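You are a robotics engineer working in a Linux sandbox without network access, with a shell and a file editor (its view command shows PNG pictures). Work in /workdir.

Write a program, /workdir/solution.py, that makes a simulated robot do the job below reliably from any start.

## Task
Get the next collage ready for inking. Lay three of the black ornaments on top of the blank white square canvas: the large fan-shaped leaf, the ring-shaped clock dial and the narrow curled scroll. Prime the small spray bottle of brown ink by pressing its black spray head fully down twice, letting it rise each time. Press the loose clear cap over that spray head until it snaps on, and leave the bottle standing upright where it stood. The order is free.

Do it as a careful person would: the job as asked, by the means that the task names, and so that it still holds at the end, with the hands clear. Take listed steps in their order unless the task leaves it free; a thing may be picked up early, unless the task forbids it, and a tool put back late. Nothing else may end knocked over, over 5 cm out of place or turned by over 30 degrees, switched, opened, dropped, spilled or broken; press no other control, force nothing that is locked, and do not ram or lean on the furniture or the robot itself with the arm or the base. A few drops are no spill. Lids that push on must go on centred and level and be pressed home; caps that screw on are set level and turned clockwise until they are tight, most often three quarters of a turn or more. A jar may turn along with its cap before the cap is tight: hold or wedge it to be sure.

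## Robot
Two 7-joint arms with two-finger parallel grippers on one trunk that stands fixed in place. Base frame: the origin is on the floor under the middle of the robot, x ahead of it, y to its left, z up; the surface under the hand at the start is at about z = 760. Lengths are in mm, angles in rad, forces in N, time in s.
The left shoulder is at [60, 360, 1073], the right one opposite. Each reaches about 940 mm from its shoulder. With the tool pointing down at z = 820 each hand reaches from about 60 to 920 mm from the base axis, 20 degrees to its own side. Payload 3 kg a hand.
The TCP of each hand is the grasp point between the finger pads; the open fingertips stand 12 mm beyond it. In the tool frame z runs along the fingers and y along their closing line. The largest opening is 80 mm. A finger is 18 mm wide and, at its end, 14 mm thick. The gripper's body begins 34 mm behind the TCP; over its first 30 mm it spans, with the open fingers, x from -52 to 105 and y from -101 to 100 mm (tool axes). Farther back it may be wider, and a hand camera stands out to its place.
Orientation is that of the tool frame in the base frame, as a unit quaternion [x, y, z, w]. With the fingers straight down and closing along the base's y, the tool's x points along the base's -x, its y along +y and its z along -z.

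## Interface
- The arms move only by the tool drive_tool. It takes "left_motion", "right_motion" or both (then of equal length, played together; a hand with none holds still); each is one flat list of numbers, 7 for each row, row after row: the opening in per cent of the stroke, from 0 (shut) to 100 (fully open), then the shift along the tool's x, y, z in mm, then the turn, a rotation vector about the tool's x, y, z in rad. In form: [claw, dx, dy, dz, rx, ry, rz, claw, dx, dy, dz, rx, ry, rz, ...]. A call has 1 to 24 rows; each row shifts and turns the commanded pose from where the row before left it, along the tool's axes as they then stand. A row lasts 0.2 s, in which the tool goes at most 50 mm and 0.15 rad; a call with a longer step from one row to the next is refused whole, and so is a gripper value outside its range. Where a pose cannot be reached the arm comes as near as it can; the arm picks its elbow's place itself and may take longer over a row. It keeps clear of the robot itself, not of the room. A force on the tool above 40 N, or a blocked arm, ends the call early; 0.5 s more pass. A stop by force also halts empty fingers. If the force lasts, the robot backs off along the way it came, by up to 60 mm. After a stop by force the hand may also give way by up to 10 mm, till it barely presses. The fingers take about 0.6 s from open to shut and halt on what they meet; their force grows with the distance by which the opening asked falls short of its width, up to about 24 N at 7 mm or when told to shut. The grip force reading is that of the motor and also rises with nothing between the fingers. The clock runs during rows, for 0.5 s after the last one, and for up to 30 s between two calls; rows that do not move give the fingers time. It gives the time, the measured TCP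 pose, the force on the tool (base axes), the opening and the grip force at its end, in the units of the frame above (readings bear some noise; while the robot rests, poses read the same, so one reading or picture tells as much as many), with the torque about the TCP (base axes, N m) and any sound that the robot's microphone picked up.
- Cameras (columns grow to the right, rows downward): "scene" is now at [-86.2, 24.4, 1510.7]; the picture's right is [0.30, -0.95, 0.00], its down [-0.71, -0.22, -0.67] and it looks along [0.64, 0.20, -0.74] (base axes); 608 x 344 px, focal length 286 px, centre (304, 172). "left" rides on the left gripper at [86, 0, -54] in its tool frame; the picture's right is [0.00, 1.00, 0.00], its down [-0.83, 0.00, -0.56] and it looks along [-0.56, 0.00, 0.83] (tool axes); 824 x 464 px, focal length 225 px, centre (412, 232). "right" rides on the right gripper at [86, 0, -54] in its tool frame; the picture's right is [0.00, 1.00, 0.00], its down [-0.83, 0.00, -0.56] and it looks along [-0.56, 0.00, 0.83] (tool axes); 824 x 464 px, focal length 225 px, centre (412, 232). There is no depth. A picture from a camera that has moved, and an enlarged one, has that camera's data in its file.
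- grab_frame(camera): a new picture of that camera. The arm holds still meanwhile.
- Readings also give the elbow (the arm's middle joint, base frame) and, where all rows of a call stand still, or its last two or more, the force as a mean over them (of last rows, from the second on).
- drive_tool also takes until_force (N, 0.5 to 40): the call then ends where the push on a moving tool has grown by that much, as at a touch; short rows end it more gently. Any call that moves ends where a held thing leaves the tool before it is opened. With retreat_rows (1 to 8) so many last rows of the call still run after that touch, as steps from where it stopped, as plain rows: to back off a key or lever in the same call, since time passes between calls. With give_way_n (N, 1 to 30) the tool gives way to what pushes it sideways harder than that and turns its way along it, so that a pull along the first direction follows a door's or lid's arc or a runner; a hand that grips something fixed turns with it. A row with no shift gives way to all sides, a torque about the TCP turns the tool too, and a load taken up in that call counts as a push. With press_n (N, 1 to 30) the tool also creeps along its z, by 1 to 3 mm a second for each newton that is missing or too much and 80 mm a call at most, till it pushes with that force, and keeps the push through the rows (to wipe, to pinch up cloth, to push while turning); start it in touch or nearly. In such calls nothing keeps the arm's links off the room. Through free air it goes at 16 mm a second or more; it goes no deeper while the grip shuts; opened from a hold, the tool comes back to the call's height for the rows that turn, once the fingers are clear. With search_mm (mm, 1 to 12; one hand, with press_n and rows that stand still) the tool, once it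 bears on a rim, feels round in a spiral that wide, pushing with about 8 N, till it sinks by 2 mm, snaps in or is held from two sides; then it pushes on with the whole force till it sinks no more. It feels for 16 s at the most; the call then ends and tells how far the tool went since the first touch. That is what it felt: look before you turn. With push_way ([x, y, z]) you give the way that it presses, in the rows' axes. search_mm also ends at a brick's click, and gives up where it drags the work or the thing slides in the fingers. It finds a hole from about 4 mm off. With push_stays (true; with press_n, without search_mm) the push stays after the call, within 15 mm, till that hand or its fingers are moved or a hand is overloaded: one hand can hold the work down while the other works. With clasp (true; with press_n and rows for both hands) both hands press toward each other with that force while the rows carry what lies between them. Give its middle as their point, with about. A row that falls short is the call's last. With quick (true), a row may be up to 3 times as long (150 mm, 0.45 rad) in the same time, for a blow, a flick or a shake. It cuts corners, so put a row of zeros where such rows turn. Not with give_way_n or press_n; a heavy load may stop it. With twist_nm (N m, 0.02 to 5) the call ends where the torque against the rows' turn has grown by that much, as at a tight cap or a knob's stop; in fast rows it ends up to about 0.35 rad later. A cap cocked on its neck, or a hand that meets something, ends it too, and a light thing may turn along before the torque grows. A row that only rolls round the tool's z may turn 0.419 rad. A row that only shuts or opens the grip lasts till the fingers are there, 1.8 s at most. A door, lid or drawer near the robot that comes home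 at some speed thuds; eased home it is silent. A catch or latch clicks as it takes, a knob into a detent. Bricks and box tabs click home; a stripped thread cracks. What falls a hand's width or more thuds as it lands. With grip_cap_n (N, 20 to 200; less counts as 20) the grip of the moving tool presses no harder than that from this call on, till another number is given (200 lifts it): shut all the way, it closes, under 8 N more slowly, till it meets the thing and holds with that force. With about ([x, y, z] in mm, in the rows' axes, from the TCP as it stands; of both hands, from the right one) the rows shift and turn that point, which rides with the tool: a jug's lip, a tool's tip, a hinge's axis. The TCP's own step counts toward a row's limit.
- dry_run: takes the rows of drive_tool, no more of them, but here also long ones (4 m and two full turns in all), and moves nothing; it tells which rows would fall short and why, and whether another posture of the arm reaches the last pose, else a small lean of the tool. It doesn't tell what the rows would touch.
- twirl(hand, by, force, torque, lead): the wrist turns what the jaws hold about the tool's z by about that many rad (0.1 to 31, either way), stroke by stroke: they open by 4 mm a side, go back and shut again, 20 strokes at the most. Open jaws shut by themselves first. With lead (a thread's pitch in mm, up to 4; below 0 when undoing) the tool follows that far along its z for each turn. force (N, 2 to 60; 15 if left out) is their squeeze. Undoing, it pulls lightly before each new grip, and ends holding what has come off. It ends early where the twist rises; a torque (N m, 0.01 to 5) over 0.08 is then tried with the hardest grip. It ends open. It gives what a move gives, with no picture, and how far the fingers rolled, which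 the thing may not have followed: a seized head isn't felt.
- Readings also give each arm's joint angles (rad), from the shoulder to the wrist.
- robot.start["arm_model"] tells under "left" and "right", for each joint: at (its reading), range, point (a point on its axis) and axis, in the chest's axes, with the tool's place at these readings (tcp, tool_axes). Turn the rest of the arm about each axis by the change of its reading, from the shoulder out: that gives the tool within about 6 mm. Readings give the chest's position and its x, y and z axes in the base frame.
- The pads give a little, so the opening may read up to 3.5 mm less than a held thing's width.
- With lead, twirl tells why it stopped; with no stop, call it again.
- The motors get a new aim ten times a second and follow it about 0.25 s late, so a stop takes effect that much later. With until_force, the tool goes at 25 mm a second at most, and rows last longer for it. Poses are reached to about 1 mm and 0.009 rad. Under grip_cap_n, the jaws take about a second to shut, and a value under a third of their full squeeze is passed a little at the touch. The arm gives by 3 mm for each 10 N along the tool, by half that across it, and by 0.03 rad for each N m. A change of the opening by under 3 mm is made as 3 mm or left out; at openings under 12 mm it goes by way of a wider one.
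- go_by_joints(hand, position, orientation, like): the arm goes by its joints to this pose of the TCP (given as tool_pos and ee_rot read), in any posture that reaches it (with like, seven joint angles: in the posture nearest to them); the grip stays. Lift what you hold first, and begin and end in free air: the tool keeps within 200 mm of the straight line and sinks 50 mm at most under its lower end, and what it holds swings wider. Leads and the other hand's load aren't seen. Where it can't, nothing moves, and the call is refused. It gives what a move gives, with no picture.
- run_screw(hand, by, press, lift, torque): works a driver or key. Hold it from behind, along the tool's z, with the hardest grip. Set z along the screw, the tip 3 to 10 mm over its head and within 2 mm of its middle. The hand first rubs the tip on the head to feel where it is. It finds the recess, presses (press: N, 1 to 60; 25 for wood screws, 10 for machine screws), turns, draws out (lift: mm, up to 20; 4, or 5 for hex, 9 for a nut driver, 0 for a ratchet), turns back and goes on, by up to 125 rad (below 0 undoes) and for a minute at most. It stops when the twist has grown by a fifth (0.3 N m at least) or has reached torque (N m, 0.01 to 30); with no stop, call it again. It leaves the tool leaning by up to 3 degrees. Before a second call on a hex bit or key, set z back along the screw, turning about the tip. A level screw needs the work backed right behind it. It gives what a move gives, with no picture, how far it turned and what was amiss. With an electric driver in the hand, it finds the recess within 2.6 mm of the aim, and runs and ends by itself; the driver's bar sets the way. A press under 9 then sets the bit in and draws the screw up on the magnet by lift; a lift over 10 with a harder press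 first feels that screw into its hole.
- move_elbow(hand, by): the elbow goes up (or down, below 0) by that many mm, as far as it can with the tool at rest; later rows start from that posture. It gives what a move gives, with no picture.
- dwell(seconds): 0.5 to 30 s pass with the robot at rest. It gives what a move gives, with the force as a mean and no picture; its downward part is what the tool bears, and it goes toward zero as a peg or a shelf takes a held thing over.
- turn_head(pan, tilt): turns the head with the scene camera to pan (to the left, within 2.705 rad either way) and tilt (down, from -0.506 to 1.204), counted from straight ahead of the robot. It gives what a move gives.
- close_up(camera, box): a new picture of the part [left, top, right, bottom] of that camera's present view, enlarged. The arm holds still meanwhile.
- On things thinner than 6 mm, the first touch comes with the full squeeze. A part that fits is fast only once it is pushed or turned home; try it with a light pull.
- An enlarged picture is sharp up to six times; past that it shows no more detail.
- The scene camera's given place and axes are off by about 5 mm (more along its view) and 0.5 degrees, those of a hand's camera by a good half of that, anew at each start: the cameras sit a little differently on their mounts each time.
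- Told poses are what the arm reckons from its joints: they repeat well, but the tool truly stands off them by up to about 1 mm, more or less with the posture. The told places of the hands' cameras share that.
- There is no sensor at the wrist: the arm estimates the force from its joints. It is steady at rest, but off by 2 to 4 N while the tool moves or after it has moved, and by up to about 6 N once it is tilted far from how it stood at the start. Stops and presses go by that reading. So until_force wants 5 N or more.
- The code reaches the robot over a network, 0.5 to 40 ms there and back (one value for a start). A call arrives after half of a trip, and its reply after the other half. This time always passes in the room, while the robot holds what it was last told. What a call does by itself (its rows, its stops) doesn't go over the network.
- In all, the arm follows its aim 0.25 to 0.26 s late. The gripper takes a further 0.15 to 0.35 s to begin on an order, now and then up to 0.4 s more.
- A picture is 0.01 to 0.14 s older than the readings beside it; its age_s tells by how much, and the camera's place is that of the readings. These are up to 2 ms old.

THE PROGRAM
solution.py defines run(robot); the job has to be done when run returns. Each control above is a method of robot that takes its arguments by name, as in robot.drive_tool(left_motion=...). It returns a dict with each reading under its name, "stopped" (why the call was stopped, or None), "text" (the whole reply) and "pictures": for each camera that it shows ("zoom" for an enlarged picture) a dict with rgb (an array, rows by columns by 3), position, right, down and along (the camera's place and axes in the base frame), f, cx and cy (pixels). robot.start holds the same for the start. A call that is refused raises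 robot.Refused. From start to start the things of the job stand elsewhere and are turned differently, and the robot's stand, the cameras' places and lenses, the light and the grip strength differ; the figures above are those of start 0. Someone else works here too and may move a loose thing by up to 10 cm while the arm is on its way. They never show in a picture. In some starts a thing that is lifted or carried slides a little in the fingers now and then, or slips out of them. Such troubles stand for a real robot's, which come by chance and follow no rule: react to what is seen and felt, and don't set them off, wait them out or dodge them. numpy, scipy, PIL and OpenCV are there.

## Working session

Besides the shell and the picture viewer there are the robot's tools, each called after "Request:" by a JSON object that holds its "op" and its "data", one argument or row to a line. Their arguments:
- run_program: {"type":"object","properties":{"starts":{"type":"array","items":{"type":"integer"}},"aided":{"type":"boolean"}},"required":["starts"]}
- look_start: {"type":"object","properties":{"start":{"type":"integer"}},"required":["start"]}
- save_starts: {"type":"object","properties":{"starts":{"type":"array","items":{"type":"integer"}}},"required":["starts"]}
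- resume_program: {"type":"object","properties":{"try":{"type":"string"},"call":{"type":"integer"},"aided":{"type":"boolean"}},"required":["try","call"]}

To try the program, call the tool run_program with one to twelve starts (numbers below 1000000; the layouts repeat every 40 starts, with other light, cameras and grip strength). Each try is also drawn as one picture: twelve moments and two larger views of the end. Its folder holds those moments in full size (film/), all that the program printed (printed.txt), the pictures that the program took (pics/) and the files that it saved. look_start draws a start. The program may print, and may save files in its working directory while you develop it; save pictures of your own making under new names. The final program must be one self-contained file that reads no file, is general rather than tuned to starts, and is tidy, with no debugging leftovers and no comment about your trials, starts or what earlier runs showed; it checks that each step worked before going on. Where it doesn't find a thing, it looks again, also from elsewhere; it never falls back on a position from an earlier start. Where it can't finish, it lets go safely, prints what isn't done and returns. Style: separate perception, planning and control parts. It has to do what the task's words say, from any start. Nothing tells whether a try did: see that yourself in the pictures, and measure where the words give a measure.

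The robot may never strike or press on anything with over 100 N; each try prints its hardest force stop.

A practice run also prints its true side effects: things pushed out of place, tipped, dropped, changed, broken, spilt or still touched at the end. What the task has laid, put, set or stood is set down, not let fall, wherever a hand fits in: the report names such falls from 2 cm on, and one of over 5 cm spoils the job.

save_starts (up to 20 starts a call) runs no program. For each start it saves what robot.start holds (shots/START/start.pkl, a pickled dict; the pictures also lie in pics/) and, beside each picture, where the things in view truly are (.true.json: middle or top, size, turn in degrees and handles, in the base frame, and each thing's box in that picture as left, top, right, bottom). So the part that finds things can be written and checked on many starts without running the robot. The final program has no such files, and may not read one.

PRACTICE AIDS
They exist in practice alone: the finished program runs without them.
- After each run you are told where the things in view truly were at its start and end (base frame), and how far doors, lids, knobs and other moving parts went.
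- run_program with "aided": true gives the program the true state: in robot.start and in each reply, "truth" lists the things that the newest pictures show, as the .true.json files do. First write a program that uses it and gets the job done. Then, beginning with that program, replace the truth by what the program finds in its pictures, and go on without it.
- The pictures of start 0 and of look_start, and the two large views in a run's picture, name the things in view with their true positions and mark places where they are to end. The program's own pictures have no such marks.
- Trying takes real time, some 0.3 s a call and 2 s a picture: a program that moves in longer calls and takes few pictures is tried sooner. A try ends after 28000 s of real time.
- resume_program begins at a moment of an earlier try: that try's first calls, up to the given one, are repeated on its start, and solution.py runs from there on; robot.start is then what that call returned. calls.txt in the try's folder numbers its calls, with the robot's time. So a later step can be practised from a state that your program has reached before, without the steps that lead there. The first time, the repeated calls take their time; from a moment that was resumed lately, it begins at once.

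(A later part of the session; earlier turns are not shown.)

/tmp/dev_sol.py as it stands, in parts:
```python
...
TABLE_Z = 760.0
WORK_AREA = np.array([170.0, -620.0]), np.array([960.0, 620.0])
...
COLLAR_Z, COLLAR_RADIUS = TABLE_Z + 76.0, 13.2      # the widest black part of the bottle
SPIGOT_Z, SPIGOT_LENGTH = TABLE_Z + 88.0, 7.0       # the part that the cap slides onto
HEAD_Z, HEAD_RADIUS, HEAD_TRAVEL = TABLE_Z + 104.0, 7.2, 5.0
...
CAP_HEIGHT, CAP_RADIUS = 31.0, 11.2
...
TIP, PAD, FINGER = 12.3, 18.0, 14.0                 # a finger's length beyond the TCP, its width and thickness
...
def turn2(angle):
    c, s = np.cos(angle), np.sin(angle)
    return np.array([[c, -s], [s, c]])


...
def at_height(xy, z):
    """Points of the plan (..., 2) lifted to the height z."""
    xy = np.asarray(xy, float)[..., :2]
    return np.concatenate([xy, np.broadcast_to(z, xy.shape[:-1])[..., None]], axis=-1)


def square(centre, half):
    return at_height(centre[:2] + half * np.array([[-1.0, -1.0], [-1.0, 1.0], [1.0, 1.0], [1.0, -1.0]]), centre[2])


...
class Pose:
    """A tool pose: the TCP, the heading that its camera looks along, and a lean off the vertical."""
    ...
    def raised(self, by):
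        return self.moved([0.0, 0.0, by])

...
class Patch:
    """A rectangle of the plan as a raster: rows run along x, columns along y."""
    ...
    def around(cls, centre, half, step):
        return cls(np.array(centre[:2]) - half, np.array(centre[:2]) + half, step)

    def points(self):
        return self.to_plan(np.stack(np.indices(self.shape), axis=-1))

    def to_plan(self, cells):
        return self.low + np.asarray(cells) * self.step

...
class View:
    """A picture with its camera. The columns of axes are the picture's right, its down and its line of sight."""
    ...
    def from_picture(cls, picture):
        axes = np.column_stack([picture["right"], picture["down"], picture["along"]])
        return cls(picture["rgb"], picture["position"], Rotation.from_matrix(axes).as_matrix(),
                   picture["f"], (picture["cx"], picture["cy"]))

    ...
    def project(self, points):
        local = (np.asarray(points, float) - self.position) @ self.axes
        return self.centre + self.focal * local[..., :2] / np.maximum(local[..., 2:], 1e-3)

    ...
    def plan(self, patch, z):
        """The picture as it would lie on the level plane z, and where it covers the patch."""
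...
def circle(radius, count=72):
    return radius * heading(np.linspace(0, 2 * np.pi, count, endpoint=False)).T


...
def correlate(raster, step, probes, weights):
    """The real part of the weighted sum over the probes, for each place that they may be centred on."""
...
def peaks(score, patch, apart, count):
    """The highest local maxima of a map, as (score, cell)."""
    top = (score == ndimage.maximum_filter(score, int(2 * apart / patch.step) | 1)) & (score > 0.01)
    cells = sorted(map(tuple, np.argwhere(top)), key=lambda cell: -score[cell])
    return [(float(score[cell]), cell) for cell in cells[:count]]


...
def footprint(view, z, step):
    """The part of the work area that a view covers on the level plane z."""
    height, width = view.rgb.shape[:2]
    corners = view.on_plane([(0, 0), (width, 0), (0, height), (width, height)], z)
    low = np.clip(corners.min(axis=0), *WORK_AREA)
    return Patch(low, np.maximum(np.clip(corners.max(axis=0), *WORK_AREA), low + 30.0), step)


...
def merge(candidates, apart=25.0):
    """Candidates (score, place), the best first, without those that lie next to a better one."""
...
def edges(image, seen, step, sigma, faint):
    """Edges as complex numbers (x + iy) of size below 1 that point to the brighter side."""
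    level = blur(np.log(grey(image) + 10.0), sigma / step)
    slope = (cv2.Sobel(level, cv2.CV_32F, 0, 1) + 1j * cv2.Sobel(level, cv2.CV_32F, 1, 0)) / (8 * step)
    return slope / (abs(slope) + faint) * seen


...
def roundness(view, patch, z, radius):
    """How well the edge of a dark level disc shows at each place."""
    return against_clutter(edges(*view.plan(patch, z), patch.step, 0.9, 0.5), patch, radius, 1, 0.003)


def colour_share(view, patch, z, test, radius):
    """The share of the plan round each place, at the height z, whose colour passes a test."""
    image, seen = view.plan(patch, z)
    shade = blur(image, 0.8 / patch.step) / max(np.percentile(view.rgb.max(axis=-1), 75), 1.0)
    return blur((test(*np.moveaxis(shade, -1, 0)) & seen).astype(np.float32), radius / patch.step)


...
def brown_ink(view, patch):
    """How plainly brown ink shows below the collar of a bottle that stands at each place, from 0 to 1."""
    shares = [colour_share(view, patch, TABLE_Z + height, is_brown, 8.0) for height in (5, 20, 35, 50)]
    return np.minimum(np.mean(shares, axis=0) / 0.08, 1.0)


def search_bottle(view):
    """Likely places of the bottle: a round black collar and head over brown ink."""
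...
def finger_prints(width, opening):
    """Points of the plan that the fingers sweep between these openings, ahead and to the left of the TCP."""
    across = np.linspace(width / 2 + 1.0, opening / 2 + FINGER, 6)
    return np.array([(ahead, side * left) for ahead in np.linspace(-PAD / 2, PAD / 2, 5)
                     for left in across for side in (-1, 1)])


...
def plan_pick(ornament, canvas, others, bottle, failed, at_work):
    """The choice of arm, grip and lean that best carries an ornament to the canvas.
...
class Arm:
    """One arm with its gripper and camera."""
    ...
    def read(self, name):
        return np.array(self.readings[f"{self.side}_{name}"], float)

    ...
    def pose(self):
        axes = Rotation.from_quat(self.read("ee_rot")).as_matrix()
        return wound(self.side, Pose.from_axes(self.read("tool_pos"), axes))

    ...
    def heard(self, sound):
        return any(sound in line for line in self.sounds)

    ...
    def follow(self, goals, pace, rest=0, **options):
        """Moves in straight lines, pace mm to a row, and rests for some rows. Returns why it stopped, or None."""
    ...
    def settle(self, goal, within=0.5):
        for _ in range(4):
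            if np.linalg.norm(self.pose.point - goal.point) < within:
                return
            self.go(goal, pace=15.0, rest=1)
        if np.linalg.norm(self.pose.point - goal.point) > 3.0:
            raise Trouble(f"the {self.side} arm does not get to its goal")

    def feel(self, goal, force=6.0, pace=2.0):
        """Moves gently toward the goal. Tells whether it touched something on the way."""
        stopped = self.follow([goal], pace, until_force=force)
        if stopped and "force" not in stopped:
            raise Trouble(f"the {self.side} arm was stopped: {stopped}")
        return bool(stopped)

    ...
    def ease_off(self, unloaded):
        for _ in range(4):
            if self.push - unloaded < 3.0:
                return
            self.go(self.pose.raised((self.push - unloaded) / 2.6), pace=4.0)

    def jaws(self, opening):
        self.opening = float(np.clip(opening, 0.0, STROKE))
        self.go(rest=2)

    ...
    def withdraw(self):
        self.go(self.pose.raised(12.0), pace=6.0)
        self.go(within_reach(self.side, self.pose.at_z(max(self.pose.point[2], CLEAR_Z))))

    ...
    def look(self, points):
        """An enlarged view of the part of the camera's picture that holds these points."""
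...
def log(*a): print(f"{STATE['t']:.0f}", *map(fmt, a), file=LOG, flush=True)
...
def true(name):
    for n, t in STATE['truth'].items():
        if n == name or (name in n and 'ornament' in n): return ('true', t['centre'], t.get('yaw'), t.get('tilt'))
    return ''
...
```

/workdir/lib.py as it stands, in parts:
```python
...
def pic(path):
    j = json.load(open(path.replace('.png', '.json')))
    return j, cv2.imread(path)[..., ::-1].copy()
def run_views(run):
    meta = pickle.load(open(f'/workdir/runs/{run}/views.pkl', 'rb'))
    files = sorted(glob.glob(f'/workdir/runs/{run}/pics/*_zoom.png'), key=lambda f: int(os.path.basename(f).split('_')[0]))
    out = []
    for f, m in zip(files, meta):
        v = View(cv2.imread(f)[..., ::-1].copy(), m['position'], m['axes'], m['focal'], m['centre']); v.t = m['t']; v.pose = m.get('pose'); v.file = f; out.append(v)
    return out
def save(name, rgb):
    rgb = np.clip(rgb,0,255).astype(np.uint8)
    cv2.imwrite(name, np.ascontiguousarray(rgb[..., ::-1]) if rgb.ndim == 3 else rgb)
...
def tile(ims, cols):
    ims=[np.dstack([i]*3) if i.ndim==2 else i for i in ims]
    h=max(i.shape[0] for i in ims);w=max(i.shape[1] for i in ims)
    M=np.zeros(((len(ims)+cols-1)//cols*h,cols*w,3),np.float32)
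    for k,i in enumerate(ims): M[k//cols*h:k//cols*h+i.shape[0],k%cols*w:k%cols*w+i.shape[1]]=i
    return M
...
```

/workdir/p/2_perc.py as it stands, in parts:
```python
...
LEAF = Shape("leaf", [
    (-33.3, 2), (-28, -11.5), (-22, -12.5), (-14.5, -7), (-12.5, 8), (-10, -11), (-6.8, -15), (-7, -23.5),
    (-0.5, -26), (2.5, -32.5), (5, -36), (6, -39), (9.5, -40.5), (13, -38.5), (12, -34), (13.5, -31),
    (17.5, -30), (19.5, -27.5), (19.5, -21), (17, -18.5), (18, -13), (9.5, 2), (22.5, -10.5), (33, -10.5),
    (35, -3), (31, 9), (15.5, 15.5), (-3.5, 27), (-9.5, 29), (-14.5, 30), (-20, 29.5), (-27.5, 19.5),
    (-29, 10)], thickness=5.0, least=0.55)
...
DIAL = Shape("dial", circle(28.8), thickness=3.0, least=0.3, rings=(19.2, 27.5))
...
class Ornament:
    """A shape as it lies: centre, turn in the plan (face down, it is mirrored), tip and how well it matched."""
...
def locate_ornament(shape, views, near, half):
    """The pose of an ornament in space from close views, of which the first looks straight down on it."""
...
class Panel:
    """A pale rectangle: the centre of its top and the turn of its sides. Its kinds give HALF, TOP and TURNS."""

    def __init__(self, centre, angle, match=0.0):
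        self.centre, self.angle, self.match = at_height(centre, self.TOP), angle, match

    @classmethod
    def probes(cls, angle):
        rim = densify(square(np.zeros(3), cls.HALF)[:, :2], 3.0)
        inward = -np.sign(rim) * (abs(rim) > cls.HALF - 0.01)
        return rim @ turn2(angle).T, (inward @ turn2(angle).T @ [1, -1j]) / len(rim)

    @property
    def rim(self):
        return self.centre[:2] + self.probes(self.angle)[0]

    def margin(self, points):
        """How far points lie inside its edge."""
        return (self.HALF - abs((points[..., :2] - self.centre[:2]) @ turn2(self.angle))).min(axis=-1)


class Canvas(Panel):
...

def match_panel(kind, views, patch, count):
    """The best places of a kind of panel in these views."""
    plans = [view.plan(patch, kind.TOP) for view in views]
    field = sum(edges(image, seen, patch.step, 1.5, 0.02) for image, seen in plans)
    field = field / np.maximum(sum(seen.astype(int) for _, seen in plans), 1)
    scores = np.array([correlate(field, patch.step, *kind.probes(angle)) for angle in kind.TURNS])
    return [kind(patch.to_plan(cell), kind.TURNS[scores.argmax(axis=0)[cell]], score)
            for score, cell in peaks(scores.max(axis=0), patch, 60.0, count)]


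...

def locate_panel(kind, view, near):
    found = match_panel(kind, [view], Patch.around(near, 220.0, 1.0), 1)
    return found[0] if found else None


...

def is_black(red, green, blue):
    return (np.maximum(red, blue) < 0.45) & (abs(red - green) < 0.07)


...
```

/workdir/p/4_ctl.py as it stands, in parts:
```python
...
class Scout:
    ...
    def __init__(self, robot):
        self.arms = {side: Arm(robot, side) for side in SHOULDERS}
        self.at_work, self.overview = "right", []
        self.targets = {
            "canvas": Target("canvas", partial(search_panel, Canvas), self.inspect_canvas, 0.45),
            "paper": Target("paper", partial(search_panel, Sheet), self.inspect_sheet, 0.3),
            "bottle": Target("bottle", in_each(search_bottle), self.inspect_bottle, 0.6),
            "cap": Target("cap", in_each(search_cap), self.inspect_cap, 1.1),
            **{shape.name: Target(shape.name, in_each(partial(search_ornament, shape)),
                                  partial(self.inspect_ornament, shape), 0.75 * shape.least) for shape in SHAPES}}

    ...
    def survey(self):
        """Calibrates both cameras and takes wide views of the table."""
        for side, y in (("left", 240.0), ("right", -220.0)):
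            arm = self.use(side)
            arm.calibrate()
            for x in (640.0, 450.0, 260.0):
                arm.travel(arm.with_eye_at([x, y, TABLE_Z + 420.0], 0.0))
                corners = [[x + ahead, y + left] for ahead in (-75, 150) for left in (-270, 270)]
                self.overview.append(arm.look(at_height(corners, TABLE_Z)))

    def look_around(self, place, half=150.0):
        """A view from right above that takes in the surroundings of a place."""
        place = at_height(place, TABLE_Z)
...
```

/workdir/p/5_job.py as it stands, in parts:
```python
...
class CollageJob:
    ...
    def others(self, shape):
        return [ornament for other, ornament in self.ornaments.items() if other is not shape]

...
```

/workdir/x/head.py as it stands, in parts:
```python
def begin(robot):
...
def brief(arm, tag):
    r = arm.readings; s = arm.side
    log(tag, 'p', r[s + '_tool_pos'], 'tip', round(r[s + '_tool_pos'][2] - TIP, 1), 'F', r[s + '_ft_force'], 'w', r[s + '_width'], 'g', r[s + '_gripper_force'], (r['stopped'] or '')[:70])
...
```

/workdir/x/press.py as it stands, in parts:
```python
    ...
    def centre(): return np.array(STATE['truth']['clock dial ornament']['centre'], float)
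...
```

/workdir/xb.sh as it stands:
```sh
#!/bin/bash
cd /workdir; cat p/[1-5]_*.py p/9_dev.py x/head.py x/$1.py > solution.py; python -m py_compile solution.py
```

```bash
cd /workdir; awk '$1>=106 && $1<=178 {if(p) printf "%s:%.1f ",$1,$2-p; p=$2}' runs/047_start26/calls.txt; echo; sed -n '/seat/,/still bottle/p' runs/048_start26/log.txt | cut -c1-150 | head -30; grep -h "pressed" runs/04[0-8]*/log.txt | grep -v "0\.[0-9]* .* False" | awk '{print $3,$4,$5}' | tr '\n' ';'; grep -h "still bottle" runs/04[0-8]*/log.txt | awk '{print $4}' | tr -d '(' | sort -n | tr '\n' ' ' | cut -c1-600
```

```text
107:1.0 108:1.0 109:0.9 110:1.0 111:1.9 112:1.0 113:0.9 114:1.0 115:0.9 116:2.0 117:0.9 118:1.0 119:0.9 120:1.9 121:0.8 122:0.7 123:0.8 124:0.7 125:0.8 126:0.7 127:0.8 128:0.7 129:1.4 130:1.1 131:1.3 132:0.9 133:1.4 134:0.0 135:1.0 136:1.0 137:0.9 138:2.3 139:0.7 140:0.8 141:0.7 142:1.0 143:0.9 144:1.0 145:1.0 146:1.3 147:0.0 148:1.1 149:0.9 150:0.9 151:1.0 152:1.9 153:0.8 154:0.7 155:0.8 156:0.7 157:0.8 158:0.7 159:1.0 160:1.1 161:1.2 162:0.7 163:0.8 164:0.7 165:0.8 166:0.7 167:0.8 168:0.7 169:0.8 170:0.7 171:0.8 172:0.9 173:1.4 174:1.1 175:1.0 176:2.0 177:0.0 178:1.8 
145 seat (0.05 -0.97) 0.89
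145 mouth (-0.24 -0 25.20) (-0.28 -0.87 25.19) 0.82
151 hook 0.11 -0.83 (0.18 0.57 0.03) 1.40
154 hook 0.11 -0.53 (-0.61 -0.02 -0.07) -0.50
160 hook 0.11 -0.33 (-0.11 0.05 -0.01) -1.30
166 hooked 1.27 13.00
167   level 1.55 13.70
168   level 1.79 17.00
169   level 2.20 19.10
172    !! right (420.40 -71.30 864) None (heard: snap)
172 pressed 9.20 14.60 True
177    [truth] brown ink mister clear overcap (421 -70 866) -> (417 -73 856) 0
177    [truth] brown ink mister (420 -70 797) -> (417 -73 797) 0
177 still bottle ((1.77 (-2.60 -4)))
7.60 16.10 True;1.10 13.10 False;9.40 23.60 True;10.51 13.90 True;7.70 17.30 True;7.81 18.40 True;6.60 10.20 True;8.50 17.00 True;8.41 21.00 True;8.01 13.70 True;7.50 14.90 True;8.10 29.70 True;8.01 21.70 True;7.60 22.20 True;8.21 17.00 True;7.40 14.90 True;7.69 15.40 True;7.29 16.60 True;7.50 14.20 True;p (608.70 -114.50;p (611.30 -102.90;9.70 20.80 True;7.51 20.90 True;10.00 20.80 True;8.00 20.50 True;1.00 13.50 False;1.41 13.90 False;7.99 16.30 True;7.80 14.10 True;7.91 15.90 True;8.20 23.10 True;9.20 14.60 True;0.54 0.55 0.55 0.63 0.70 0.70 0.75 0.79 0.90 0.94 1.01 1.22 1.32 1.33 1.53 1.58 1.63 1.64 1.65 1.65 1.70 1.77 1.78 1.83 1.87 1.88 1.93 1.99 2.01 2.08 2.09 2.13 2.15 2.15 2.16 2.17 2.19 2.20 2.21 2.21 2.24 2.25 2.26 2.27 2.28 2.28 2.30 2.30 2.30 2.31 2.34 2.36 2.38 2.39 2.40 2.41 2.43 2.44 2.46 2.46 2.48 2.54 2.55 2.60 2.66 2.69 2.69 2.71 2.71 2.72 2.72 2.72 2.72 2.72 2.73 2.73 2.73 2.73 2.73 2.73 2.74 2.75 2.75 2.75 2.76 2.76 2.76 2.76 2.76 2.77 2.78 2.78 2.79 2.79 2.79 2.79 2.80 2.81 2.81 2.82 2.82 2.82 2.82 2.82 2.82 2.83 2.83 2.83 2.83 2.84 2.86 2.86 2.87 2.87 2.87 2.88 2.88 2.90 2.92 2.92 
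```

```bash
cd /workdir; cat > x/c1.py <<'EOF'
def run(robot):
    print(robot.start['text'][:900])
    robot = begin(robot)
    arm = Arm(robot, 'right'); arm.opening = 0.0
    brief(arm, 'start')
    arm.look(square(at_height([420, -70], SPIGOT_Z - 5.0), 20.0)); log(true('brown ink mister clear overcap'), true('brown ink mister'))
    for k in range(6):
        if arm.push > 36: break
        arm.follow([arm.pose.raised(-1.3)], 5.0); brief(arm, 'press')
    arm.look(square(at_height([420, -70], SPIGOT_Z - 5.0), 20.0)); log(true('brown ink mister clear overcap'), true('brown ink mister'))
EOF
./xb.sh c1
```

```text
(no output)
```

Request:
{"op": "resume_program", "data": {
  "try": "047_start26",
  "call": 171,
  "aided": true
}}

```text
start 26: the program ran to its end; ended at 211 s after 10 calls; force stops 0; side effects: brown mister/cap is still touched; brown mister overcap is still touched; picture: runs/049_start26/film.png
truly, at the start (base frame, mm): acanthus leaf ornament middle [682.0, 122.0, 764.0], turned -90.0 degrees; blank canvas middle [403.0, 263.0, 768.0], turned -99.0 degrees; clock dial ornament middle [595.0, 69.0, 763.0], turned 130.0 degrees; scroll ornament middle [700.0, 42.0, 763.0], turned -90.0 degrees; brown ink mister spray head middle [420.0, -70.0, 859.0], slid to -0.0 (shut 0.0, open 5.0); brown ink mister pump collar middle [420.0, -70.0, 806.0], turned -90.0 degrees; paper violet middle [616.0, 328.0, 789.0], turned -90.0 degrees; paper violet middle [558.0, 342.0, 789.0], turned -90.0 degrees; teal ink mister spray head middle [580.0, -380.0, 859.0], slid to -0.0 (shut 0.0, open 5.0); teal ink mister clear overcap middle [580.0, -380.0, 856.0], turned -90.0 degrees; paper violet middle [593.0, 371.0, 789.0], turned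 -90.0 degrees; paper violet middle [639.0, 376.0, 789.0], turned -90.0 degrees; trinket dish middle [593.0, 371.0, 782.0], turned -90.0 degrees; pressed sisal pad middle [593.0, 371.0, 774.0], turned -90.0 degrees; teal ink mister pump collar middle [580.0, -380.0, 806.0], turned -90.0 degrees; paper violet middle [556.0, 398.0, 789.0], turned -90.0 degrees
truly, at the end (base frame, mm): acanthus leaf ornament middle [682.0, 122.0, 764.0], turned -90.0 degrees; blank canvas middle [403.0, 263.0, 768.0], turned -99.0 degrees; clock dial ornament middle [595.0, 69.0, 763.0], turned 130.0 degrees; scroll ornament middle [700.0, 42.0, 763.0], turned -90.0 degrees; brown ink mister spray head middle [420.0, -69.0, 859.0], slid to -0.0 (shut 0.0, open 5.0); brown ink mister pump collar middle [420.0, -69.0, 806.0], turned -90.0 degrees; brown ink mister clear overcap middle [420.0, -70.0, 863.0], turned -84.0 degrees; brown ink mister middle [420.0, -69.0, 797.0], turned -90.0 degrees; keyhole ornament middle [650.0, -150.0, 763.0], turned -90.0 degrees; filigree diamond ornament middle [650.0, -210.0, 762.0], turned -90.0 degrees; paint-stained paper sheet middle [684.0, 80.0, 762.0], its own corners [[532.0, 180.0, 761.0], [540.0, -30.0, 761.0], [828.0, -14.0, 778.0], [829.0, 190.0, 765.0]], 100% lying open; silicone craft mat middle [725.0, -10.0, 760.0], turned -90.0 degrees; teal ink mister pump collar middle [580.0, -380.0, 806.0], turned -90.0 degrees; teal ink mister middle [580.0, -380.0, 797.0], turned -90.0 degrees; paper blossom middle [800.0, -125.0, 783.0], turned -90.0 degrees; water mister middle [788.0, 53.0, 776.0], turned 23.0 degrees
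truly, parts that move: brown ink mister spray head slides from 0 (shut) to 5 (open) mm: -0 at the start, -0 to 5 on the way, -0 at the end; teal ink mister spray head slides from 0 (shut) to 5 (open) mm: -0 at the start, -0 to -0 on the way, -0 at the end; water mister spray head slides from 0 (shut) to 5 (open) mm: -0 at the start, -0 to -0 on the way, -0 at the end
time_s: 206.6
left_tool_pos: [199.1, 680.0, 1099.6]
left_ee_rot: [-0.481, 0.877, 0.0, 0.002]
left_ft_force: [0.1, -0.3, 0.6]
left_ft_torque: [-0.07, 0.04, 0.01]
left_width: 80.1
left_gripper_force: 0.0
left_joint angles: [-0.648, -0.726, -0.442, 2.599, -0.304, 1.23, 0.12]
left_elbow: [-84.1, 294.8, 1358.8]
right_tool_pos: [418.8, -72.5, 854.7]
right_ee_rot: [-0.502, 0.865, 0.001, 0.002]
right_ft_force: [0.4, -0.6, 15.7]
right_ft_torque: [0.19, -0.18, 0.26]
right_width: 24.0
right_gripper_force: 20.8
right_joint angles: [0.141, 0.183, 0.504, 2.536, -0.199, 0.449, -0.234]
right_elbow: [181.9, -302.1, 1370.9]
right joints allow a turn about the tool's z of: [2.443, -4.014]
chest position: [-0.3, -0.1, 1073.0]
chest axes: [[1.0, 0.0, 0.0002], [0.0, 1.0, 0.0], [-0.0002, 0.0, 1.0]]
head pan, tilt: [-0.112, 0.822]
```

```bash
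cd /workdir; cat $(ls -d runs/* | tail -1)/log.txt | cut -c1-200
```

```text
0 start p (418.80 -72.50 854.70) tip 842.40 F (0.40 -0.60 15.70) w 24.00 g 20.80 
0 (true (420 -70 863) -84 0) (true (420 -70 797) -90 0)
208 press p (418.90 -72.40 854.60) tip 842.30 F (-0.70 -1.70 19.70) w 24.00 g 20.80 
208 press p (419 -72.40 854.60) tip 842.30 F (-1.60 -2.30 22.70) w 24.00 g 20.90 
209 press p (418.80 -72.30 852.20) tip 839.90 F (-2.80 -1.30 19.50) w 24.20 g 21.40 
210 press p (418.80 -72.20 852.10) tip 839.80 F (-3.10 -1.60 22) w 24.20 g 21.40 
210 press p (418.90 -72.10 852.10) tip 839.80 F (-4.40 -2.80 27.10) w 24.20 g 20.70 
211 press p (419 -71.90 852.10) tip 839.80 F (-5.10 -3.10 30.20) w 24.20 g 21.10 
211 (true (420 -70 863) -84 0) (true (420 -69 797) -90 0)
```

```bash
cd /workdir; grep -H "pressed" runs/0[2-3]*/log.txt | grep False | awk '$3>2 || $3~/^[2-9]/' | head; cat > t9.py <<'EOF'
from lib import *
def parts(view):
    patch = footprint(view, COLLAR_Z, 0.8)
    b=[colour_share(view, patch, z, is_black, 4.0) for z in (COLLAR_Z-5,COLLAR_Z, COLLAR_Z + 14.0)]
    r=[roundness(view, patch, COLLAR_Z, COLLAR_RADIUS), roundness(view, patch, HEAD_Z - 1.0, HEAD_RADIUS)]
    return patch,b,r,brown_ink(view,patch)
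for d,n,spot in [('047_start26',109,(420,-71)),('047_start26',207,(420,-71)),('047_start26',213,(420,-71)),('047_start26',209,(420,-71)),('046_start20',156,(417,-121)),('046_start21',218,(468,-25)),('046_start22',167,(419,-70))]:
    j,rgb=pic(f'runs/{d}/pics/{n:03d}_zoom.png'); v=View.from_picture(dict(j,rgb=rgb))
    patch,b,r,br=parts(v); near=np.linalg.norm(patch.points()-spot,axis=-1)<8
    cell=np.unravel_index(((r[0]+r[1])*near).argmax(),near.shape)
    print(d,n,patch.to_plan(cell),'black',[round(float(x[cell]),2) for x in b],'round',[round(float(x[cell]),2) for x in r],'brown',round(float(br[cell]),2),[(round(s,2),p[:2].round()) for s,p in search_bottle(v)[:2]])
EOF
python t9.py
cat > x/c1.py <<'EOF'
def run(robot):
    robot = begin(robot)
    arm = Arm(robot, 'right'); arm.opening = 0.0
    spot = np.array([419.3, -71.7, 0])
    def show():
        arm.look(square(at_height(spot, SPIGOT_Z), 40.0)); log(true('brown ink mister clear overcap'), true('brown ink mister'))
    show()
    contact = Pose(at_height(spot, SPIGOT_Z + CAP_HEIGHT + TIP), arm.pose.yaw)
    arm.jaws(0.0); arm.settle(contact.raised(3.0)); unloaded = arm.push
    arm.feel(contact.raised(-10.0)); brief(arm, 'touch')
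    for k in range(14):
        if arm.push - unloaded > 33 or arm.heard('snap'): break
        arm.follow([arm.pose.raised(-1.3)], 5.0); brief(arm, 'press')
    arm.ease_off(unloaded); arm.withdraw(); show()
EOF
./xb.sh c1
```

```text
047_start26 109 [420.76 -68.09] black [0.99, 0.99, 0.97] round [1.44, 1.46] brown 0.29 [(1.23, array([421., -68.]))]
047_start26 207 [417.87 -69.46] black [0.08, 0.06, 0.36] round [1.1, 1.29] brown 1.0 [(0.47, array([415., -84.])), (0.01, array([509., -89.]))]
047_start26 213 [417.93 -70.  ] black [0.11, 0.07, 0.32] round [1.08, 1.28] brown 1.0 [(0.51, array([416., -84.])), (0.01, array([509., -89.]))]
047_start26 209 [416.52 -70.62] black [0.21, 0.26, 0.55] round [0.92, 0.93] brown 0.06 [(0.32, array([241., -66.])), (0.31, array([ 242., -105.]))]
046_start20 156 [ 413.98 -125.96] black [0.97, 0.95, 0.85] round [1.29, 1.36] brown 1.0 [(2.27, array([ 414., -127.])), (0.06, array([ 491., -143.]))]
046_start21 218 [469.72 -27.64] black [0.99, 0.98, 0.91] round [0.91, 1.54] brown 1.0 [(2.24, array([470., -28.])), (0.02, array([542., -46.]))]
046_start22 167 [422.6  -70.76] black [0.95, 0.94, 0.83] round [0.99, 1.42] brown 1.0 [(2.0, array([423., -71.]))]
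```

Request:
{"op": "resume_program", "data": {
  "try": "047_start26",
  "call": 175,
  "aided": true
}}

```text
start 26: the program ran to its end; ended at 230 s after 25 calls; force stops 0; side effects: none; picture: runs/050_start26/film.png
truly, at the start (base frame, mm): acanthus leaf ornament middle [682.0, 122.0, 764.0], turned -90.0 degrees; blank canvas middle [403.0, 263.0, 768.0], turned -99.0 degrees; clock dial ornament middle [595.0, 69.0, 763.0], turned 130.0 degrees; scroll ornament middle [700.0, 42.0, 763.0], turned -90.0 degrees; brown ink mister spray head middle [420.0, -70.0, 859.0], slid to -0.0 (shut 0.0, open 5.0); brown ink mister pump collar middle [420.0, -70.0, 806.0], turned -90.0 degrees; paper violet middle [616.0, 328.0, 789.0], turned -90.0 degrees; paper violet middle [558.0, 342.0, 789.0], turned -90.0 degrees; teal ink mister spray head middle [580.0, -380.0, 859.0], slid to -0.0 (shut 0.0, open 5.0); teal ink mister clear overcap middle [580.0, -380.0, 856.0], turned -90.0 degrees; paper violet middle [593.0, 371.0, 789.0], turned -90.0 degrees; paper violet middle [639.0, 376.0, 789.0], turned -90.0 degrees; trinket dish middle [593.0, 371.0, 782.0], turned -90.0 degrees; pressed sisal pad middle [593.0, 371.0, 774.0], turned -90.0 degrees; teal ink mister pump collar middle [580.0, -380.0, 806.0], turned -90.0 degrees; paper violet middle [556.0, 398.0, 789.0], turned -90.0 degrees
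truly, at the end (base frame, mm): acanthus leaf ornament middle [682.0, 122.0, 764.0], turned -90.0 degrees; blank canvas middle [403.0, 263.0, 768.0], turned -99.0 degrees; clock dial ornament middle [595.0, 69.0, 763.0], turned 130.0 degrees; scroll ornament middle [700.0, 42.0, 763.0], turned -90.0 degrees; brown ink mister spray head middle [420.0, -70.0, 859.0], slid to -0.0 (shut 0.0, open 5.0); brown ink mister pump collar middle [420.0, -70.0, 806.0], turned -90.0 degrees; brown ink mister clear overcap middle [420.0, -70.0, 856.0], turned -84.0 degrees; brown ink mister middle [420.0, -70.0, 797.0], turned -90.0 degrees; keyhole ornament middle [650.0, -150.0, 763.0], turned -90.0 degrees; filigree diamond ornament middle [650.0, -210.0, 762.0], turned -90.0 degrees; paint-stained paper sheet middle [684.0, 80.0, 762.0], its own corners [[532.0, 180.0, 761.0], [540.0, -30.0, 761.0], [828.0, -14.0, 778.0], [829.0, 190.0, 765.0]], 100% lying open; silicone craft mat middle [725.0, -10.0, 760.0], turned -90.0 degrees; teal ink mister pump collar middle [580.0, -380.0, 806.0], turned -90.0 degrees; teal ink mister middle [580.0, -380.0, 797.0], turned -90.0 degrees; paper blossom middle [800.0, -125.0, 783.0], turned -90.0 degrees; water mister middle [788.0, 53.0, 776.0], turned 23.0 degrees
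truly, parts that move: brown ink mister spray head slides from 0 (shut) to 5 (open) mm: -0 at the start, -0 to -0 on the way, -0 at the end; teal ink mister spray head slides from 0 (shut) to 5 (open) mm: -0 at the start, -0 to -0 on the way, -0 at the end
```

```bash
cd /workdir; cat $(ls -d runs/* | tail -1)/log.txt | cut -c1-200
```

```text
0 (true (419 -71 864) -84 0) (true (420 -70 797) -90 0)
216 touch p (420 -70.40 891.70) tip 879.40 F (-0.50 1.10 0.60) w 0.00 g 12.80 stopped in row 4 (right hand): the force on the tool changed by as muc
217 press p (419.40 -71.20 891.50) tip 879.20 F (1.80 -0.30 3.80) w 0.00 g 12.90 
218 press p (420.10 -70.60 891.20) tip 878.90 F (0.60 -0.20 4.70) w 0.00 g 12.70 
218 press p (420.40 -70.70 891) tip 878.70 F (-0.60 -0.20 8.30) w 0.00 g 13.40 
219 press p (420.30 -70.80 890.90) tip 878.60 F (-0.50 -0.90 10.40) w 0.00 g 12.90 
220 press p (420.30 -70.70 890.90) tip 878.60 F (-0.70 -1.40 12.60) w 0.00 g 13.50 
221 press p (420.50 -70.50 890.80) tip 878.50 F (-1.10 -1.90 15.50) w 0.00 g 13.40 
221 press p (420.90 -70 890.70) tip 878.40 F (-1.90 -2.20 17.90) w 0.00 g 13.50 
222 press p (421.20 -70.20 890.50) tip 878.20 F (-2.30 -1.80 22.80) w 0.00 g 13.20 
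223 press p (421.60 -69.60 890.30) tip 878.00 F (-2.80 -2.40 25.20) w 0.00 g 12.80 
224 press p (422.40 -69.10 890.50) tip 878.20 F (-2.70 -2.40 26.80) w 0.00 g 13.00 
224 press p (422 -69.50 890.40) tip 878.10 F (-2.60 -1.80 28.80) w 0.00 g 13.70 
225 press p (421.70 -69.90 888.50) tip 876.20 F (1.30 1.10 17.90) w 0.00 g 13.10 
226    !! right (421.60 -69.20 884) None (heard: snap)
226 press p (421.60 -69.20 884) tip 871.70 F (1.60 2.30 21.40) w 0.00 g 13.20 
230    [truth] brown ink mister clear overcap (419 -71 864) -> (420 -70 856) 0
230 (true (420 -70 856) -84 0) (true (420 -70 797) -90 0)
```

```bash
cd /workdir; cat > t9.py <<'EOF'
import lib
from lib import *
def views(d):
    out=[]
    for f in sorted(glob.glob(d+'/pics/*_zoom.png'),key=lambda f:int(os.path.basename(f).split('_')[0])):
        j=json.load(open(f.replace('.png','.json'))); out.append((f,j))
    return out
load=lambda f,j:View.from_picture(dict(j,rgb=cv2.imread(f)[...,::-1].copy()))
def with_thr(t):
    lib.is_black=lambda r,g,b:(np.maximum(r,b)<t)&(abs(r-g)<0.07)
for n in (207,213):
    v=load(*[(f,j) for f,j in views('runs/047_start26') if f'/{n}_' in f][0])
    for z in (COLLAR_Z-12,COLLAR_Z,COLLAR_Z+14,HEAD_Z):
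        p=v.project([418,-69.5,z]).astype(int); print(n,z,(v.rgb[p[1]-3:p[1]+4,p[0]-3:p[0]+4].mean((0,1))/np.percentile(v.rgb.max(-1),75)).round(2),end='; ')
    print()
    for t in (0.45,0.55,0.6,0.65):
        with_thr(t); print('  ',t,[(round(s,2),p[:2].round()) for s,p in search_bottle(v)[:2]])
for d in sorted(glob.glob('runs/04[67]_*')):
    V=[load(f,j) for f,j in views(d) if abs(j['position'][2]-1180)<5][:6]
    row=d[-7:]
    for t in (0.45,0.6):
        with_thr(t); c=merge([x for v in V for x in search_bottle(v)])
        row+=f' | {t} '+' '.join(f'{s:.2f}({p[0]:.0f},{p[1]:.0f})' for s,p in c[:3])
    print(row)
EOF
python t9.py
```

```text
207 824.0 [0.48 0.46 0.42]; 207 836.0 [0.52 0.5  0.46]; 207 850.0 [0.45 0.44 0.43]; 207 864.0 [0.39 0.39 0.38]; 
   0.45 [(0.47, array([415., -84.])), (0.01, array([509., -89.]))]
   0.55 [(2.07, array([418., -69.])), (0.01, array([509., -89.]))]
   0.6 [(2.26, array([418., -69.])), (0.01, array([509., -89.]))]
   0.65 [(2.34, array([418., -69.])), (0.01, array([509., -89.]))]
213 824.0 [0.48 0.46 0.42]; 213 836.0 [0.51 0.49 0.45]; 213 850.0 [0.46 0.46 0.44]; 213 864.0 [0.39 0.39 0.38]; 
   0.45 [(0.51, array([416., -84.])), (0.01, array([509., -89.]))]
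   0.55 [(2.07, array([418., -70.])), (0.01, array([509., -89.]))]
   0.6 [(2.25, array([418., -70.])), (0.01, array([509., -89.]))]
   0.65 [(2.32, array([418., -70.])), (0.01, array([509., -89.]))]
start20 | 0.45 2.55(415,-122) 1.19(212,-215) 0.72(610,20) | 0.6 2.56(415,-122) 1.19(212,-215) 0.72(610,20)
start21 | 0.45 2.33(466,-22) 0.41(628,-334) 0.40(685,-172) | 0.6 2.40(466,-22) 0.44(628,-334) 0.40(685,-172)
start22 | 0.45 2.54(422,-72) 0.40(833,196) 0.37(652,-214) | 0.6 2.55(422,-72) 0.43(789,-152) 0.42(833,196)
start23 | 0.45 1.55(472,-120) 0.44(692,-252) 0.40(633,-432) | 0.6 1.62(471,-120) 0.44(692,-252) 0.43(634,-433)
start24 | 0.45 2.54(423,-122) 0.48(839,159) 0.45(650,-256) | 0.6 2.56(423,-122) 0.56(839,160) 0.51(804,173)
start25 | 0.45 2.62(418,-73) 0.40(837,196) 0.40(648,-210) | 0.6 2.63(418,-73) 0.47(837,196) 0.40(648,-210)
start26 | 0.45 2.63(420,-69) 0.41(647,-208) 0.40(803,-57) | 0.6 2.65(420,-69) 0.42(834,195) 0.41(647,-208)
start27 | 0.45 2.40(470,-69) 0.41(689,-211) 0.41(626,-377) | 0.6 2.49(470,-69) 0.44(626,-377) 0.41(689,-211)
start28 | 0.45 2.57(422,-72) 0.97(216,227) 0.50(831,195) | 0.6 2.59(422,-72) 0.97(216,227) 0.50(831,195)
start29 | 0.45 1.47(460,-125) 1.01(225,224) 0.43(687,-253) | 0.6 1.48(460,-125) 1.01(225,224) 0.43(687,-253)
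start30 | 0.45 2.32(464,-70) 0.44(686,-213) 0.38(627,-381) | 0.6 2.42(464,-70) 0.44(686,-213) 0.41(628,-382)
start31 | 0.45 2.50(419,-70) 0.46(836,195) 0.40(646,-208) | 0.6 2.52(419,-70) 0.54(836,195) 0.46(786,-149)
start32 | 0.45 2.41(468,-70) 0.44(689,-212) 0.40(626,-378) | 0.6 2.52(468,-70) 0.44(689,-212) 0.42(627,-378)
```

```bash
cd /workdir; python - <<'EOF'
def sub(path, a, b):
    s=open(path).read(); assert s.count(a)==1,(path,a,s.count(a)); open(path,'w').write(s.replace(a,b))
sub('p/2_perc.py','''def is_black(red, green, blue):
    return (np.maximum(red, blue) < 0.45)''','''def is_black(red, green, blue):
    """Black plastic, also where it shows grey through the clear cap."""
    return (np.maximum(red, blue) < 0.65)''')
EOF
awk '$1>=354 && $1<=400 {if(p) printf "%s:%.1f%s ",$1,$2-p,($4=="close_up"?"c":""); p=$2}' runs/047_start26/calls.txt; echo; python - <<'EOF'
import json,glob
f=glob.glob('/workdir/shots/*/pics/*scene.true.json')[0]
J=json.load(open(f)); J=J if isinstance(J,list) else J.get('things',J)
for t in J: print(t['name'],t.get('centre'),t.get('size'))
EOF
cat > x/c1.py <<'EOF'
def run(robot):
    print(robot.start['text'][:520])
    robot = begin(robot)
    arm = Arm(robot, 'left')
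    log(arm.pose.point, arm.pose.yaw, arm.pose.lean)
    robot.grab_frame(camera='left'); robot.close_up(camera='scene', box=[130, 130, 290, 250])
EOF
./xb.sh c1
```

```text
355:1.8 356:0.9 357:1.4 358:1.0 359:1.1 360:1.4 361:2.5 362:0.1c 363:2.6 364:0.1c 365:2.1 366:0.1c 367:2.1 368:0.1c 369:2.6 370:0.0c 371:2.0 372:0.0c 373:2.2 374:0.0c 375:3.1 376:2.4 377:0.0c 378:1.8 379:2.0 380:1.3 381:1.0 382:1.3 383:1.0 384:1.5 385:5.8 386:1.3 387:0.1c 388:1.5 389:0.9 390:1.0 391:0.9 392:1.8 393:1.3 394:1.2 395:1.1 396:2.2 397:0.0c 398:4.2 399:0.1c 400:2.0 
acanthus leaf ornament [682.0, 72.0, 764.0] [71.0, 69.0, 5.0]
blank canvas [402.0, 283.0, 768.0] [150.0, 150.0, 17.0]
clock dial ornament [635.0, -34.0, 763.0] [58.0, 58.0, 3.0]
scroll ornament [700.0, -8.0, 763.0] [37.0, 60.0, 4.0]
brown ink mister spray head [420.0, -120.0, 859.0] None
brown ink mister pump collar [420.0, -120.0, 806.0] [27.0, 27.0, 83.0]
paper violet [616.0, 278.0, 789.0] [29.0, 29.0, 9.0]
paper violet [558.0, 292.0, 789.0] [28.0, 30.0, 9.0]
paper violet [593.0, 321.0, 789.0] [29.0, 30.0, 8.0]
paper violet [639.0, 326.0, 789.0] [28.0, 30.0, 8.0]
stout mushroom cut-out [709.0, 219.0, 761.0] [52.0, 33.0, 1.0]
trinket dish [593.0, 321.0, 782.0] [181.0, 181.0, 44.0]
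pressed sisal pad [593.0, 321.0, 774.0] [133.0, 133.0, 20.0]
tall mushroom cut-out [734.0, 224.0, 761.0] [55.0, 34.0, 1.0]
cloud cut-out [688.0, 282.0, 760.0] [31.0, 26.0, 1.0]
paper violet [556.0, 348.0, 789.0] [29.0, 29.0, 8.0]
```

Request:
{"op": "resume_program", "data": {
  "try": "047_start26",
  "call": 380,
  "aided": true
}}

```text
start 26: the program ran to its end; ended at 588 s after 4 calls; force stops 1, the hardest at 50 N; side effects: leaf ornament was dropped, not set down; acanthus leaf ornament was let fall 16 cm into its place; picture: runs/051_start26/film.png
truly, at the start (base frame, mm): acanthus leaf ornament middle [682.0, 122.0, 764.0], turned -90.0 degrees; blank canvas middle [403.0, 263.0, 768.0], turned -99.0 degrees; clock dial ornament middle [595.0, 69.0, 763.0], turned 130.0 degrees; scroll ornament middle [700.0, 42.0, 763.0], turned -90.0 degrees; brown ink mister spray head middle [420.0, -70.0, 859.0], slid to -0.0 (shut 0.0, open 5.0); brown ink mister pump collar middle [420.0, -70.0, 806.0], turned -90.0 degrees; paper violet middle [616.0, 328.0, 789.0], turned -90.0 degrees; paper violet middle [558.0, 342.0, 789.0], turned -90.0 degrees; teal ink mister spray head middle [580.0, -380.0, 859.0], slid to -0.0 (shut 0.0, open 5.0); teal ink mister clear overcap middle [580.0, -380.0, 856.0], turned -90.0 degrees; paper violet middle [593.0, 371.0, 789.0], turned -90.0 degrees; paper violet middle [639.0, 376.0, 789.0], turned -90.0 degrees; trinket dish middle [593.0, 371.0, 782.0], turned -90.0 degrees; pressed sisal pad middle [593.0, 371.0, 774.0], turned -90.0 degrees; teal ink mister pump collar middle [580.0, -380.0, 806.0], turned -90.0 degrees; paper violet middle [556.0, 398.0, 789.0], turned -90.0 degrees
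truly, at the end (base frame, mm): acanthus leaf ornament middle [566.0, 165.0, 764.0], turned -124.0 degrees; blank canvas middle [403.0, 263.0, 768.0], turned -99.0 degrees; clock dial ornament middle [392.0, 268.0, 778.0], turned 137.0 degrees; scroll ornament middle [700.0, 42.0, 763.0], turned -90.0 degrees; brown ink mister spray head middle [420.0, -70.0, 859.0], slid to -0.0 (shut 0.0, open 5.0); brown ink mister pump collar middle [420.0, -70.0, 806.0], turned -90.0 degrees; paper violet middle [562.0, 346.0, 789.0], turned -90.0 degrees; pressed sisal pad middle [596.0, 376.0, 774.0], turned -90.0 degrees; trinket dish middle [596.0, 376.0, 782.0], turned -90.0 degrees; paper violet middle [596.0, 376.0, 789.0], turned -90.0 degrees; paper violet middle [560.0, 403.0, 789.0], turned -90.0 degrees; paper violet middle [607.0, 420.0, 789.0], turned -90.0 degrees; paint-stained paper sheet middle [684.0, 80.0, 762.0], its own corners [[532.0, 179.0, 761.0], [540.0, -31.0, 761.0], [828.0, -14.0, 778.0], [829.0, 190.0, 765.0]], 100% lying open; water mister middle [788.0, 53.0, 776.0], turned 23.0 degrees; brown ink mister middle [420.0, -70.0, 797.0], turned -90.0 degrees; silicone craft mat middle [725.0, -10.0, 760.0], turned -90.0 degrees
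truly, parts that move: brown ink mister spray head slides from 0 (shut) to 5 (open) mm: -0 at the start, -0 to -0 on the way, -0 at the end; teal ink mister spray head slides from 0 (shut) to 5 (open) mm: -0 at the start, -0 to -0 on the way, -0 at the end; water mister spray head slides from 0 (shut) to 5 (open) mm: -0 at the start, -0 to -0 on the way, -0 at the end
time_s: 588.2
left_tool_pos: [512.7, 259.8, 777.3]
left_ee_rot: [0.13, 0.992, 0.004, -0.004]
left_ft_force: [-0.1, 0.1, 1.4]
left_mean force: [-0.06, 0.13, 1.42]
left_ft_torque: [-0.05, 0.0, 0.12]
left_width: 49.7
left_gripper_force: 0.1
left_joint angles: [-1.902, -0.665, 2.269, 2.393, 1.07, 0.562, -0.775]
left_elbow: [197.2, 157.0, 1289.2]
right_tool_pos: [200.4, -681.8, 1098.3]
right_ee_rot: [0.477, 0.879, 0.001, 0.004]
right_ft_force: [0.3, 0.0, -0.1]
right_mean force: [0.35, 0.0, -0.13]
right_ft_torque: [-0.05
```

```bash
cd /workdir; cat > t9.py <<'EOF'
from lib import *
import time,re
def search_dish(views, radius=90.0, z=804.0):
    patch = Patch(*WORK_AREA, 1.5)
    plans = [view.plan(patch, z) for view in views]
    field = sum(edges(image, seen, patch.step, 1.5, 0.02) for image, seen in plans)
    field = field / np.maximum(sum(seen.astype(int) for _, seen in plans), 1)
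    unit=circle(1.0,180)
    score=correlate(field, patch.step, radius*unit, -(unit@[1,-1j])/len(unit))
    return [(round(s,2),patch.to_plan(c)) for s,c in peaks(score,patch,60.0,2)]
ims=[]
for d in sorted(glob.glob('runs/04[058]_*')):
    if not os.path.exists(d+'/views.pkl'): continue
    V=[v for v in run_views(d[5:]) if abs(v.position[2]-1180)<8][:6]
    if len(V)<6: continue
    m=re.search(r'disc.*true \((\d+) (-?\d+)',open(d+'/log.txt').read()); b=np.array([float(m[1]),float(m[2])])+[173,441.5]
    t=time.time(); c=search_dish(V); print(d[-8:],c[0][0],(c[0][1]-b).round(),c[1][0],round(time.time()-t,1),[search_dish(V,r)[0][0] for r in (88.5,91.5)])
    if len(ims)<6: ims.append(V[0].plan(Patch.around(b,110,0.7),804.)[0])
save('v/a.png',tile(ims,3))
EOF
python t9.py
```

```text
_start11 0.77 [-2. -0.] 0.25 0.4 [0.74, 0.66]
_start12 0.81 [-2. -0.] 0.25 0.3 [0.77, 0.76]
_start45 0.8 [-3. -2.] 0.28 0.3 [0.75, 0.72]
_start50 0.71 [-3. -1.] 0.23 0.3 [0.67, 0.59]
_start54 0.8 [-2. -2.] 0.23 0.3 [0.77, 0.72]
_start55 0.76 [-0. -4.] 0.26 0.3 [0.74, 0.69]
_start57 0.71 [-0. -2.] 0.26 0.3 [0.69, 0.63]
_start58 0.79 [-3. -2.] 0.25 0.3 [0.75, 0.68]
_start91 0.77 [-2. -0.] 0.24 0.3 [0.72, 0.7]
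_start92 0.82 [-2. -2.] 0.25 0.3 [0.79, 0.75]
start131 0.76 [-2. -2.] 0.23 0.3 [0.73, 0.63]
start211 0.76 [-3. -2.] 0.25 0.3 [0.73, 0.63]
start212 0.79 [-2. -4.] 0.24 0.3 [0.79, 0.63]
start251 0.76 [-3. -0.] 0.25 0.3 [0.72, 0.61]
_start50 0.71 [-2. -1.] 0.24 0.4 [0.67, 0.59]
_start54 0.8 [-2. -2.] 0.23 0.3 [0.76, 0.71]
_start59 0.75 [-2. -2.] 0.24 0.3 [0.7, 0.72]
_start86 0.75 [-2. -1.] 0.27 0.3 [0.72, 0.61]
_start26 0.78 [ 0. -3.] 0.23 0.4 [0.75, 0.69]
```

```bash
cd /workdir; python - <<'EOF'
def sub(path, a, b):
    s=open(path).read(); assert s.count(a)==1,(path,a,s.count(a)); open(path,'w').write(s.replace(a,b))
sub('p/2_perc.py','''def match_panel(kind, views, patch, count):''','''class Dish(Panel):
    """The round dish of paper flowers. Its rim is taken wider than it is, as the fingers widen upward."""

    RADIUS, TOP, TURNS = 90.0, TABLE_Z + 44.0, np.zeros(1)

    @classmethod
    def probes(cls, angle):
        unit = circle(1.0, 180)
        return cls.RADIUS * unit, -(unit @ [1, -1j]) / len(unit)

    @property
    def rim(self):
        return self.centre[:2] + circle(self.RADIUS + 12.0)


def match_panel(kind, views, patch, count):''')
sub('p/2_perc.py','''    """A pale rectangle: the centre of its top and the turn of its sides. Its kinds give HALF, TOP and TURNS."""''',
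'''    """A pale thing with a level edge, by default a rectangle. Its kinds give their size, TOP and TURNS."""''')
sub('p/2_perc.py','''def locate_panel(kind, view, near):''','''def locate_dishes(views):
    return [dish for dish in match_panel(Dish, views, Patch(*WORK_AREA, 1.5), 2) if dish.match > 0.45]


def locate_panel(kind, view, near):''')
sub('p/4_ctl.py','''self.at_work, self.overview = "right", []''','''self.at_work, self.overview, self.dishes = "right", [], []''')
sub('p/4_ctl.py','''                self.overview.append(arm.look(at_height(corners, TABLE_Z)))
''','''                self.overview.append(arm.look(at_height(corners, TABLE_Z)))
        self.dishes = locate_dishes(self.overview)
        log('dishes', [(dish.centre, dish.match) for dish in self.dishes])  #DEV
''')
sub('p/5_job.py','''        return [ornament for other, ornament in self.ornaments.items() if other is not shape]''',
'''        """The things that an ornament, and the fingers that hold it, have to keep clear of."""
        return [ornament for other, ornament in self.ornaments.items() if other is not shape] + self.scout.dishes''')
EOF
cat > t9.py <<'EOF'
from lib import *
d='runs/047_start26'
load=lambda n:(lambda j,rgb:View.from_picture(dict(j,rgb=rgb)))(*pic(f'{d}/pics/{n:03d}_zoom.png'))
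leaf=locate_ornament(LEAF,[load(n) for n in (391,393,395)],np.array([524,263,763.]),50.); print(leaf.centre,leaf.match)
canvas=Canvas(np.array([403,263.]),np.radians(81)); dial=Ornament(DIAL,[444,295,778],np.eye(2))
dish=locate_dishes([load(n) for n in (15,17,20,37,39,42)]); print(dish[0].centre,len(dish))
im=np.full((600,1200,3),255,np.uint8)
for k,others in enumerate(([dial],[dial]+dish)):
    pick=plan_pick(leaf,canvas,others,np.array([420,-70,836.]),[],'left'); print(pick.pose.point,pick.pose.yaw,pick.pitch,pick.width)
    f=lambda P:np.int32((np.asarray(P)[...,:2]-[524,263])[...,::-1]*-2+[300+600*k,300])
    for t,c in ((leaf,(0,0,0)),(dial,(0,0,0)),(canvas,(0,0,255))): cv2.polylines(im,[f(t.rim)],True,c,2)
    cv2.polylines(im,[f(dish[0].centre[:2]+circle(90.))],True,(150,0,150),2)
    for p in f(pick.pose.point[:2]+finger_prints(pick.width,pick.opening)@turn2(pick.pose.yaw).T): cv2.circle(im,tuple(map(int,p)),2,(255,0,0),-1)
save('v/a.png',im)
EOF
python t9.py
```

```text
[523.55 251.7  754.3 ] 0.8712310884023184
[597.5 370.  804. ] 1
[522.99 251.05 764.13] -0.7093039539691095 0.0 62.68206362649997
[513.25 255.25 763.8 ] 0.07609420942833875 0.0 51.137482407987804
```

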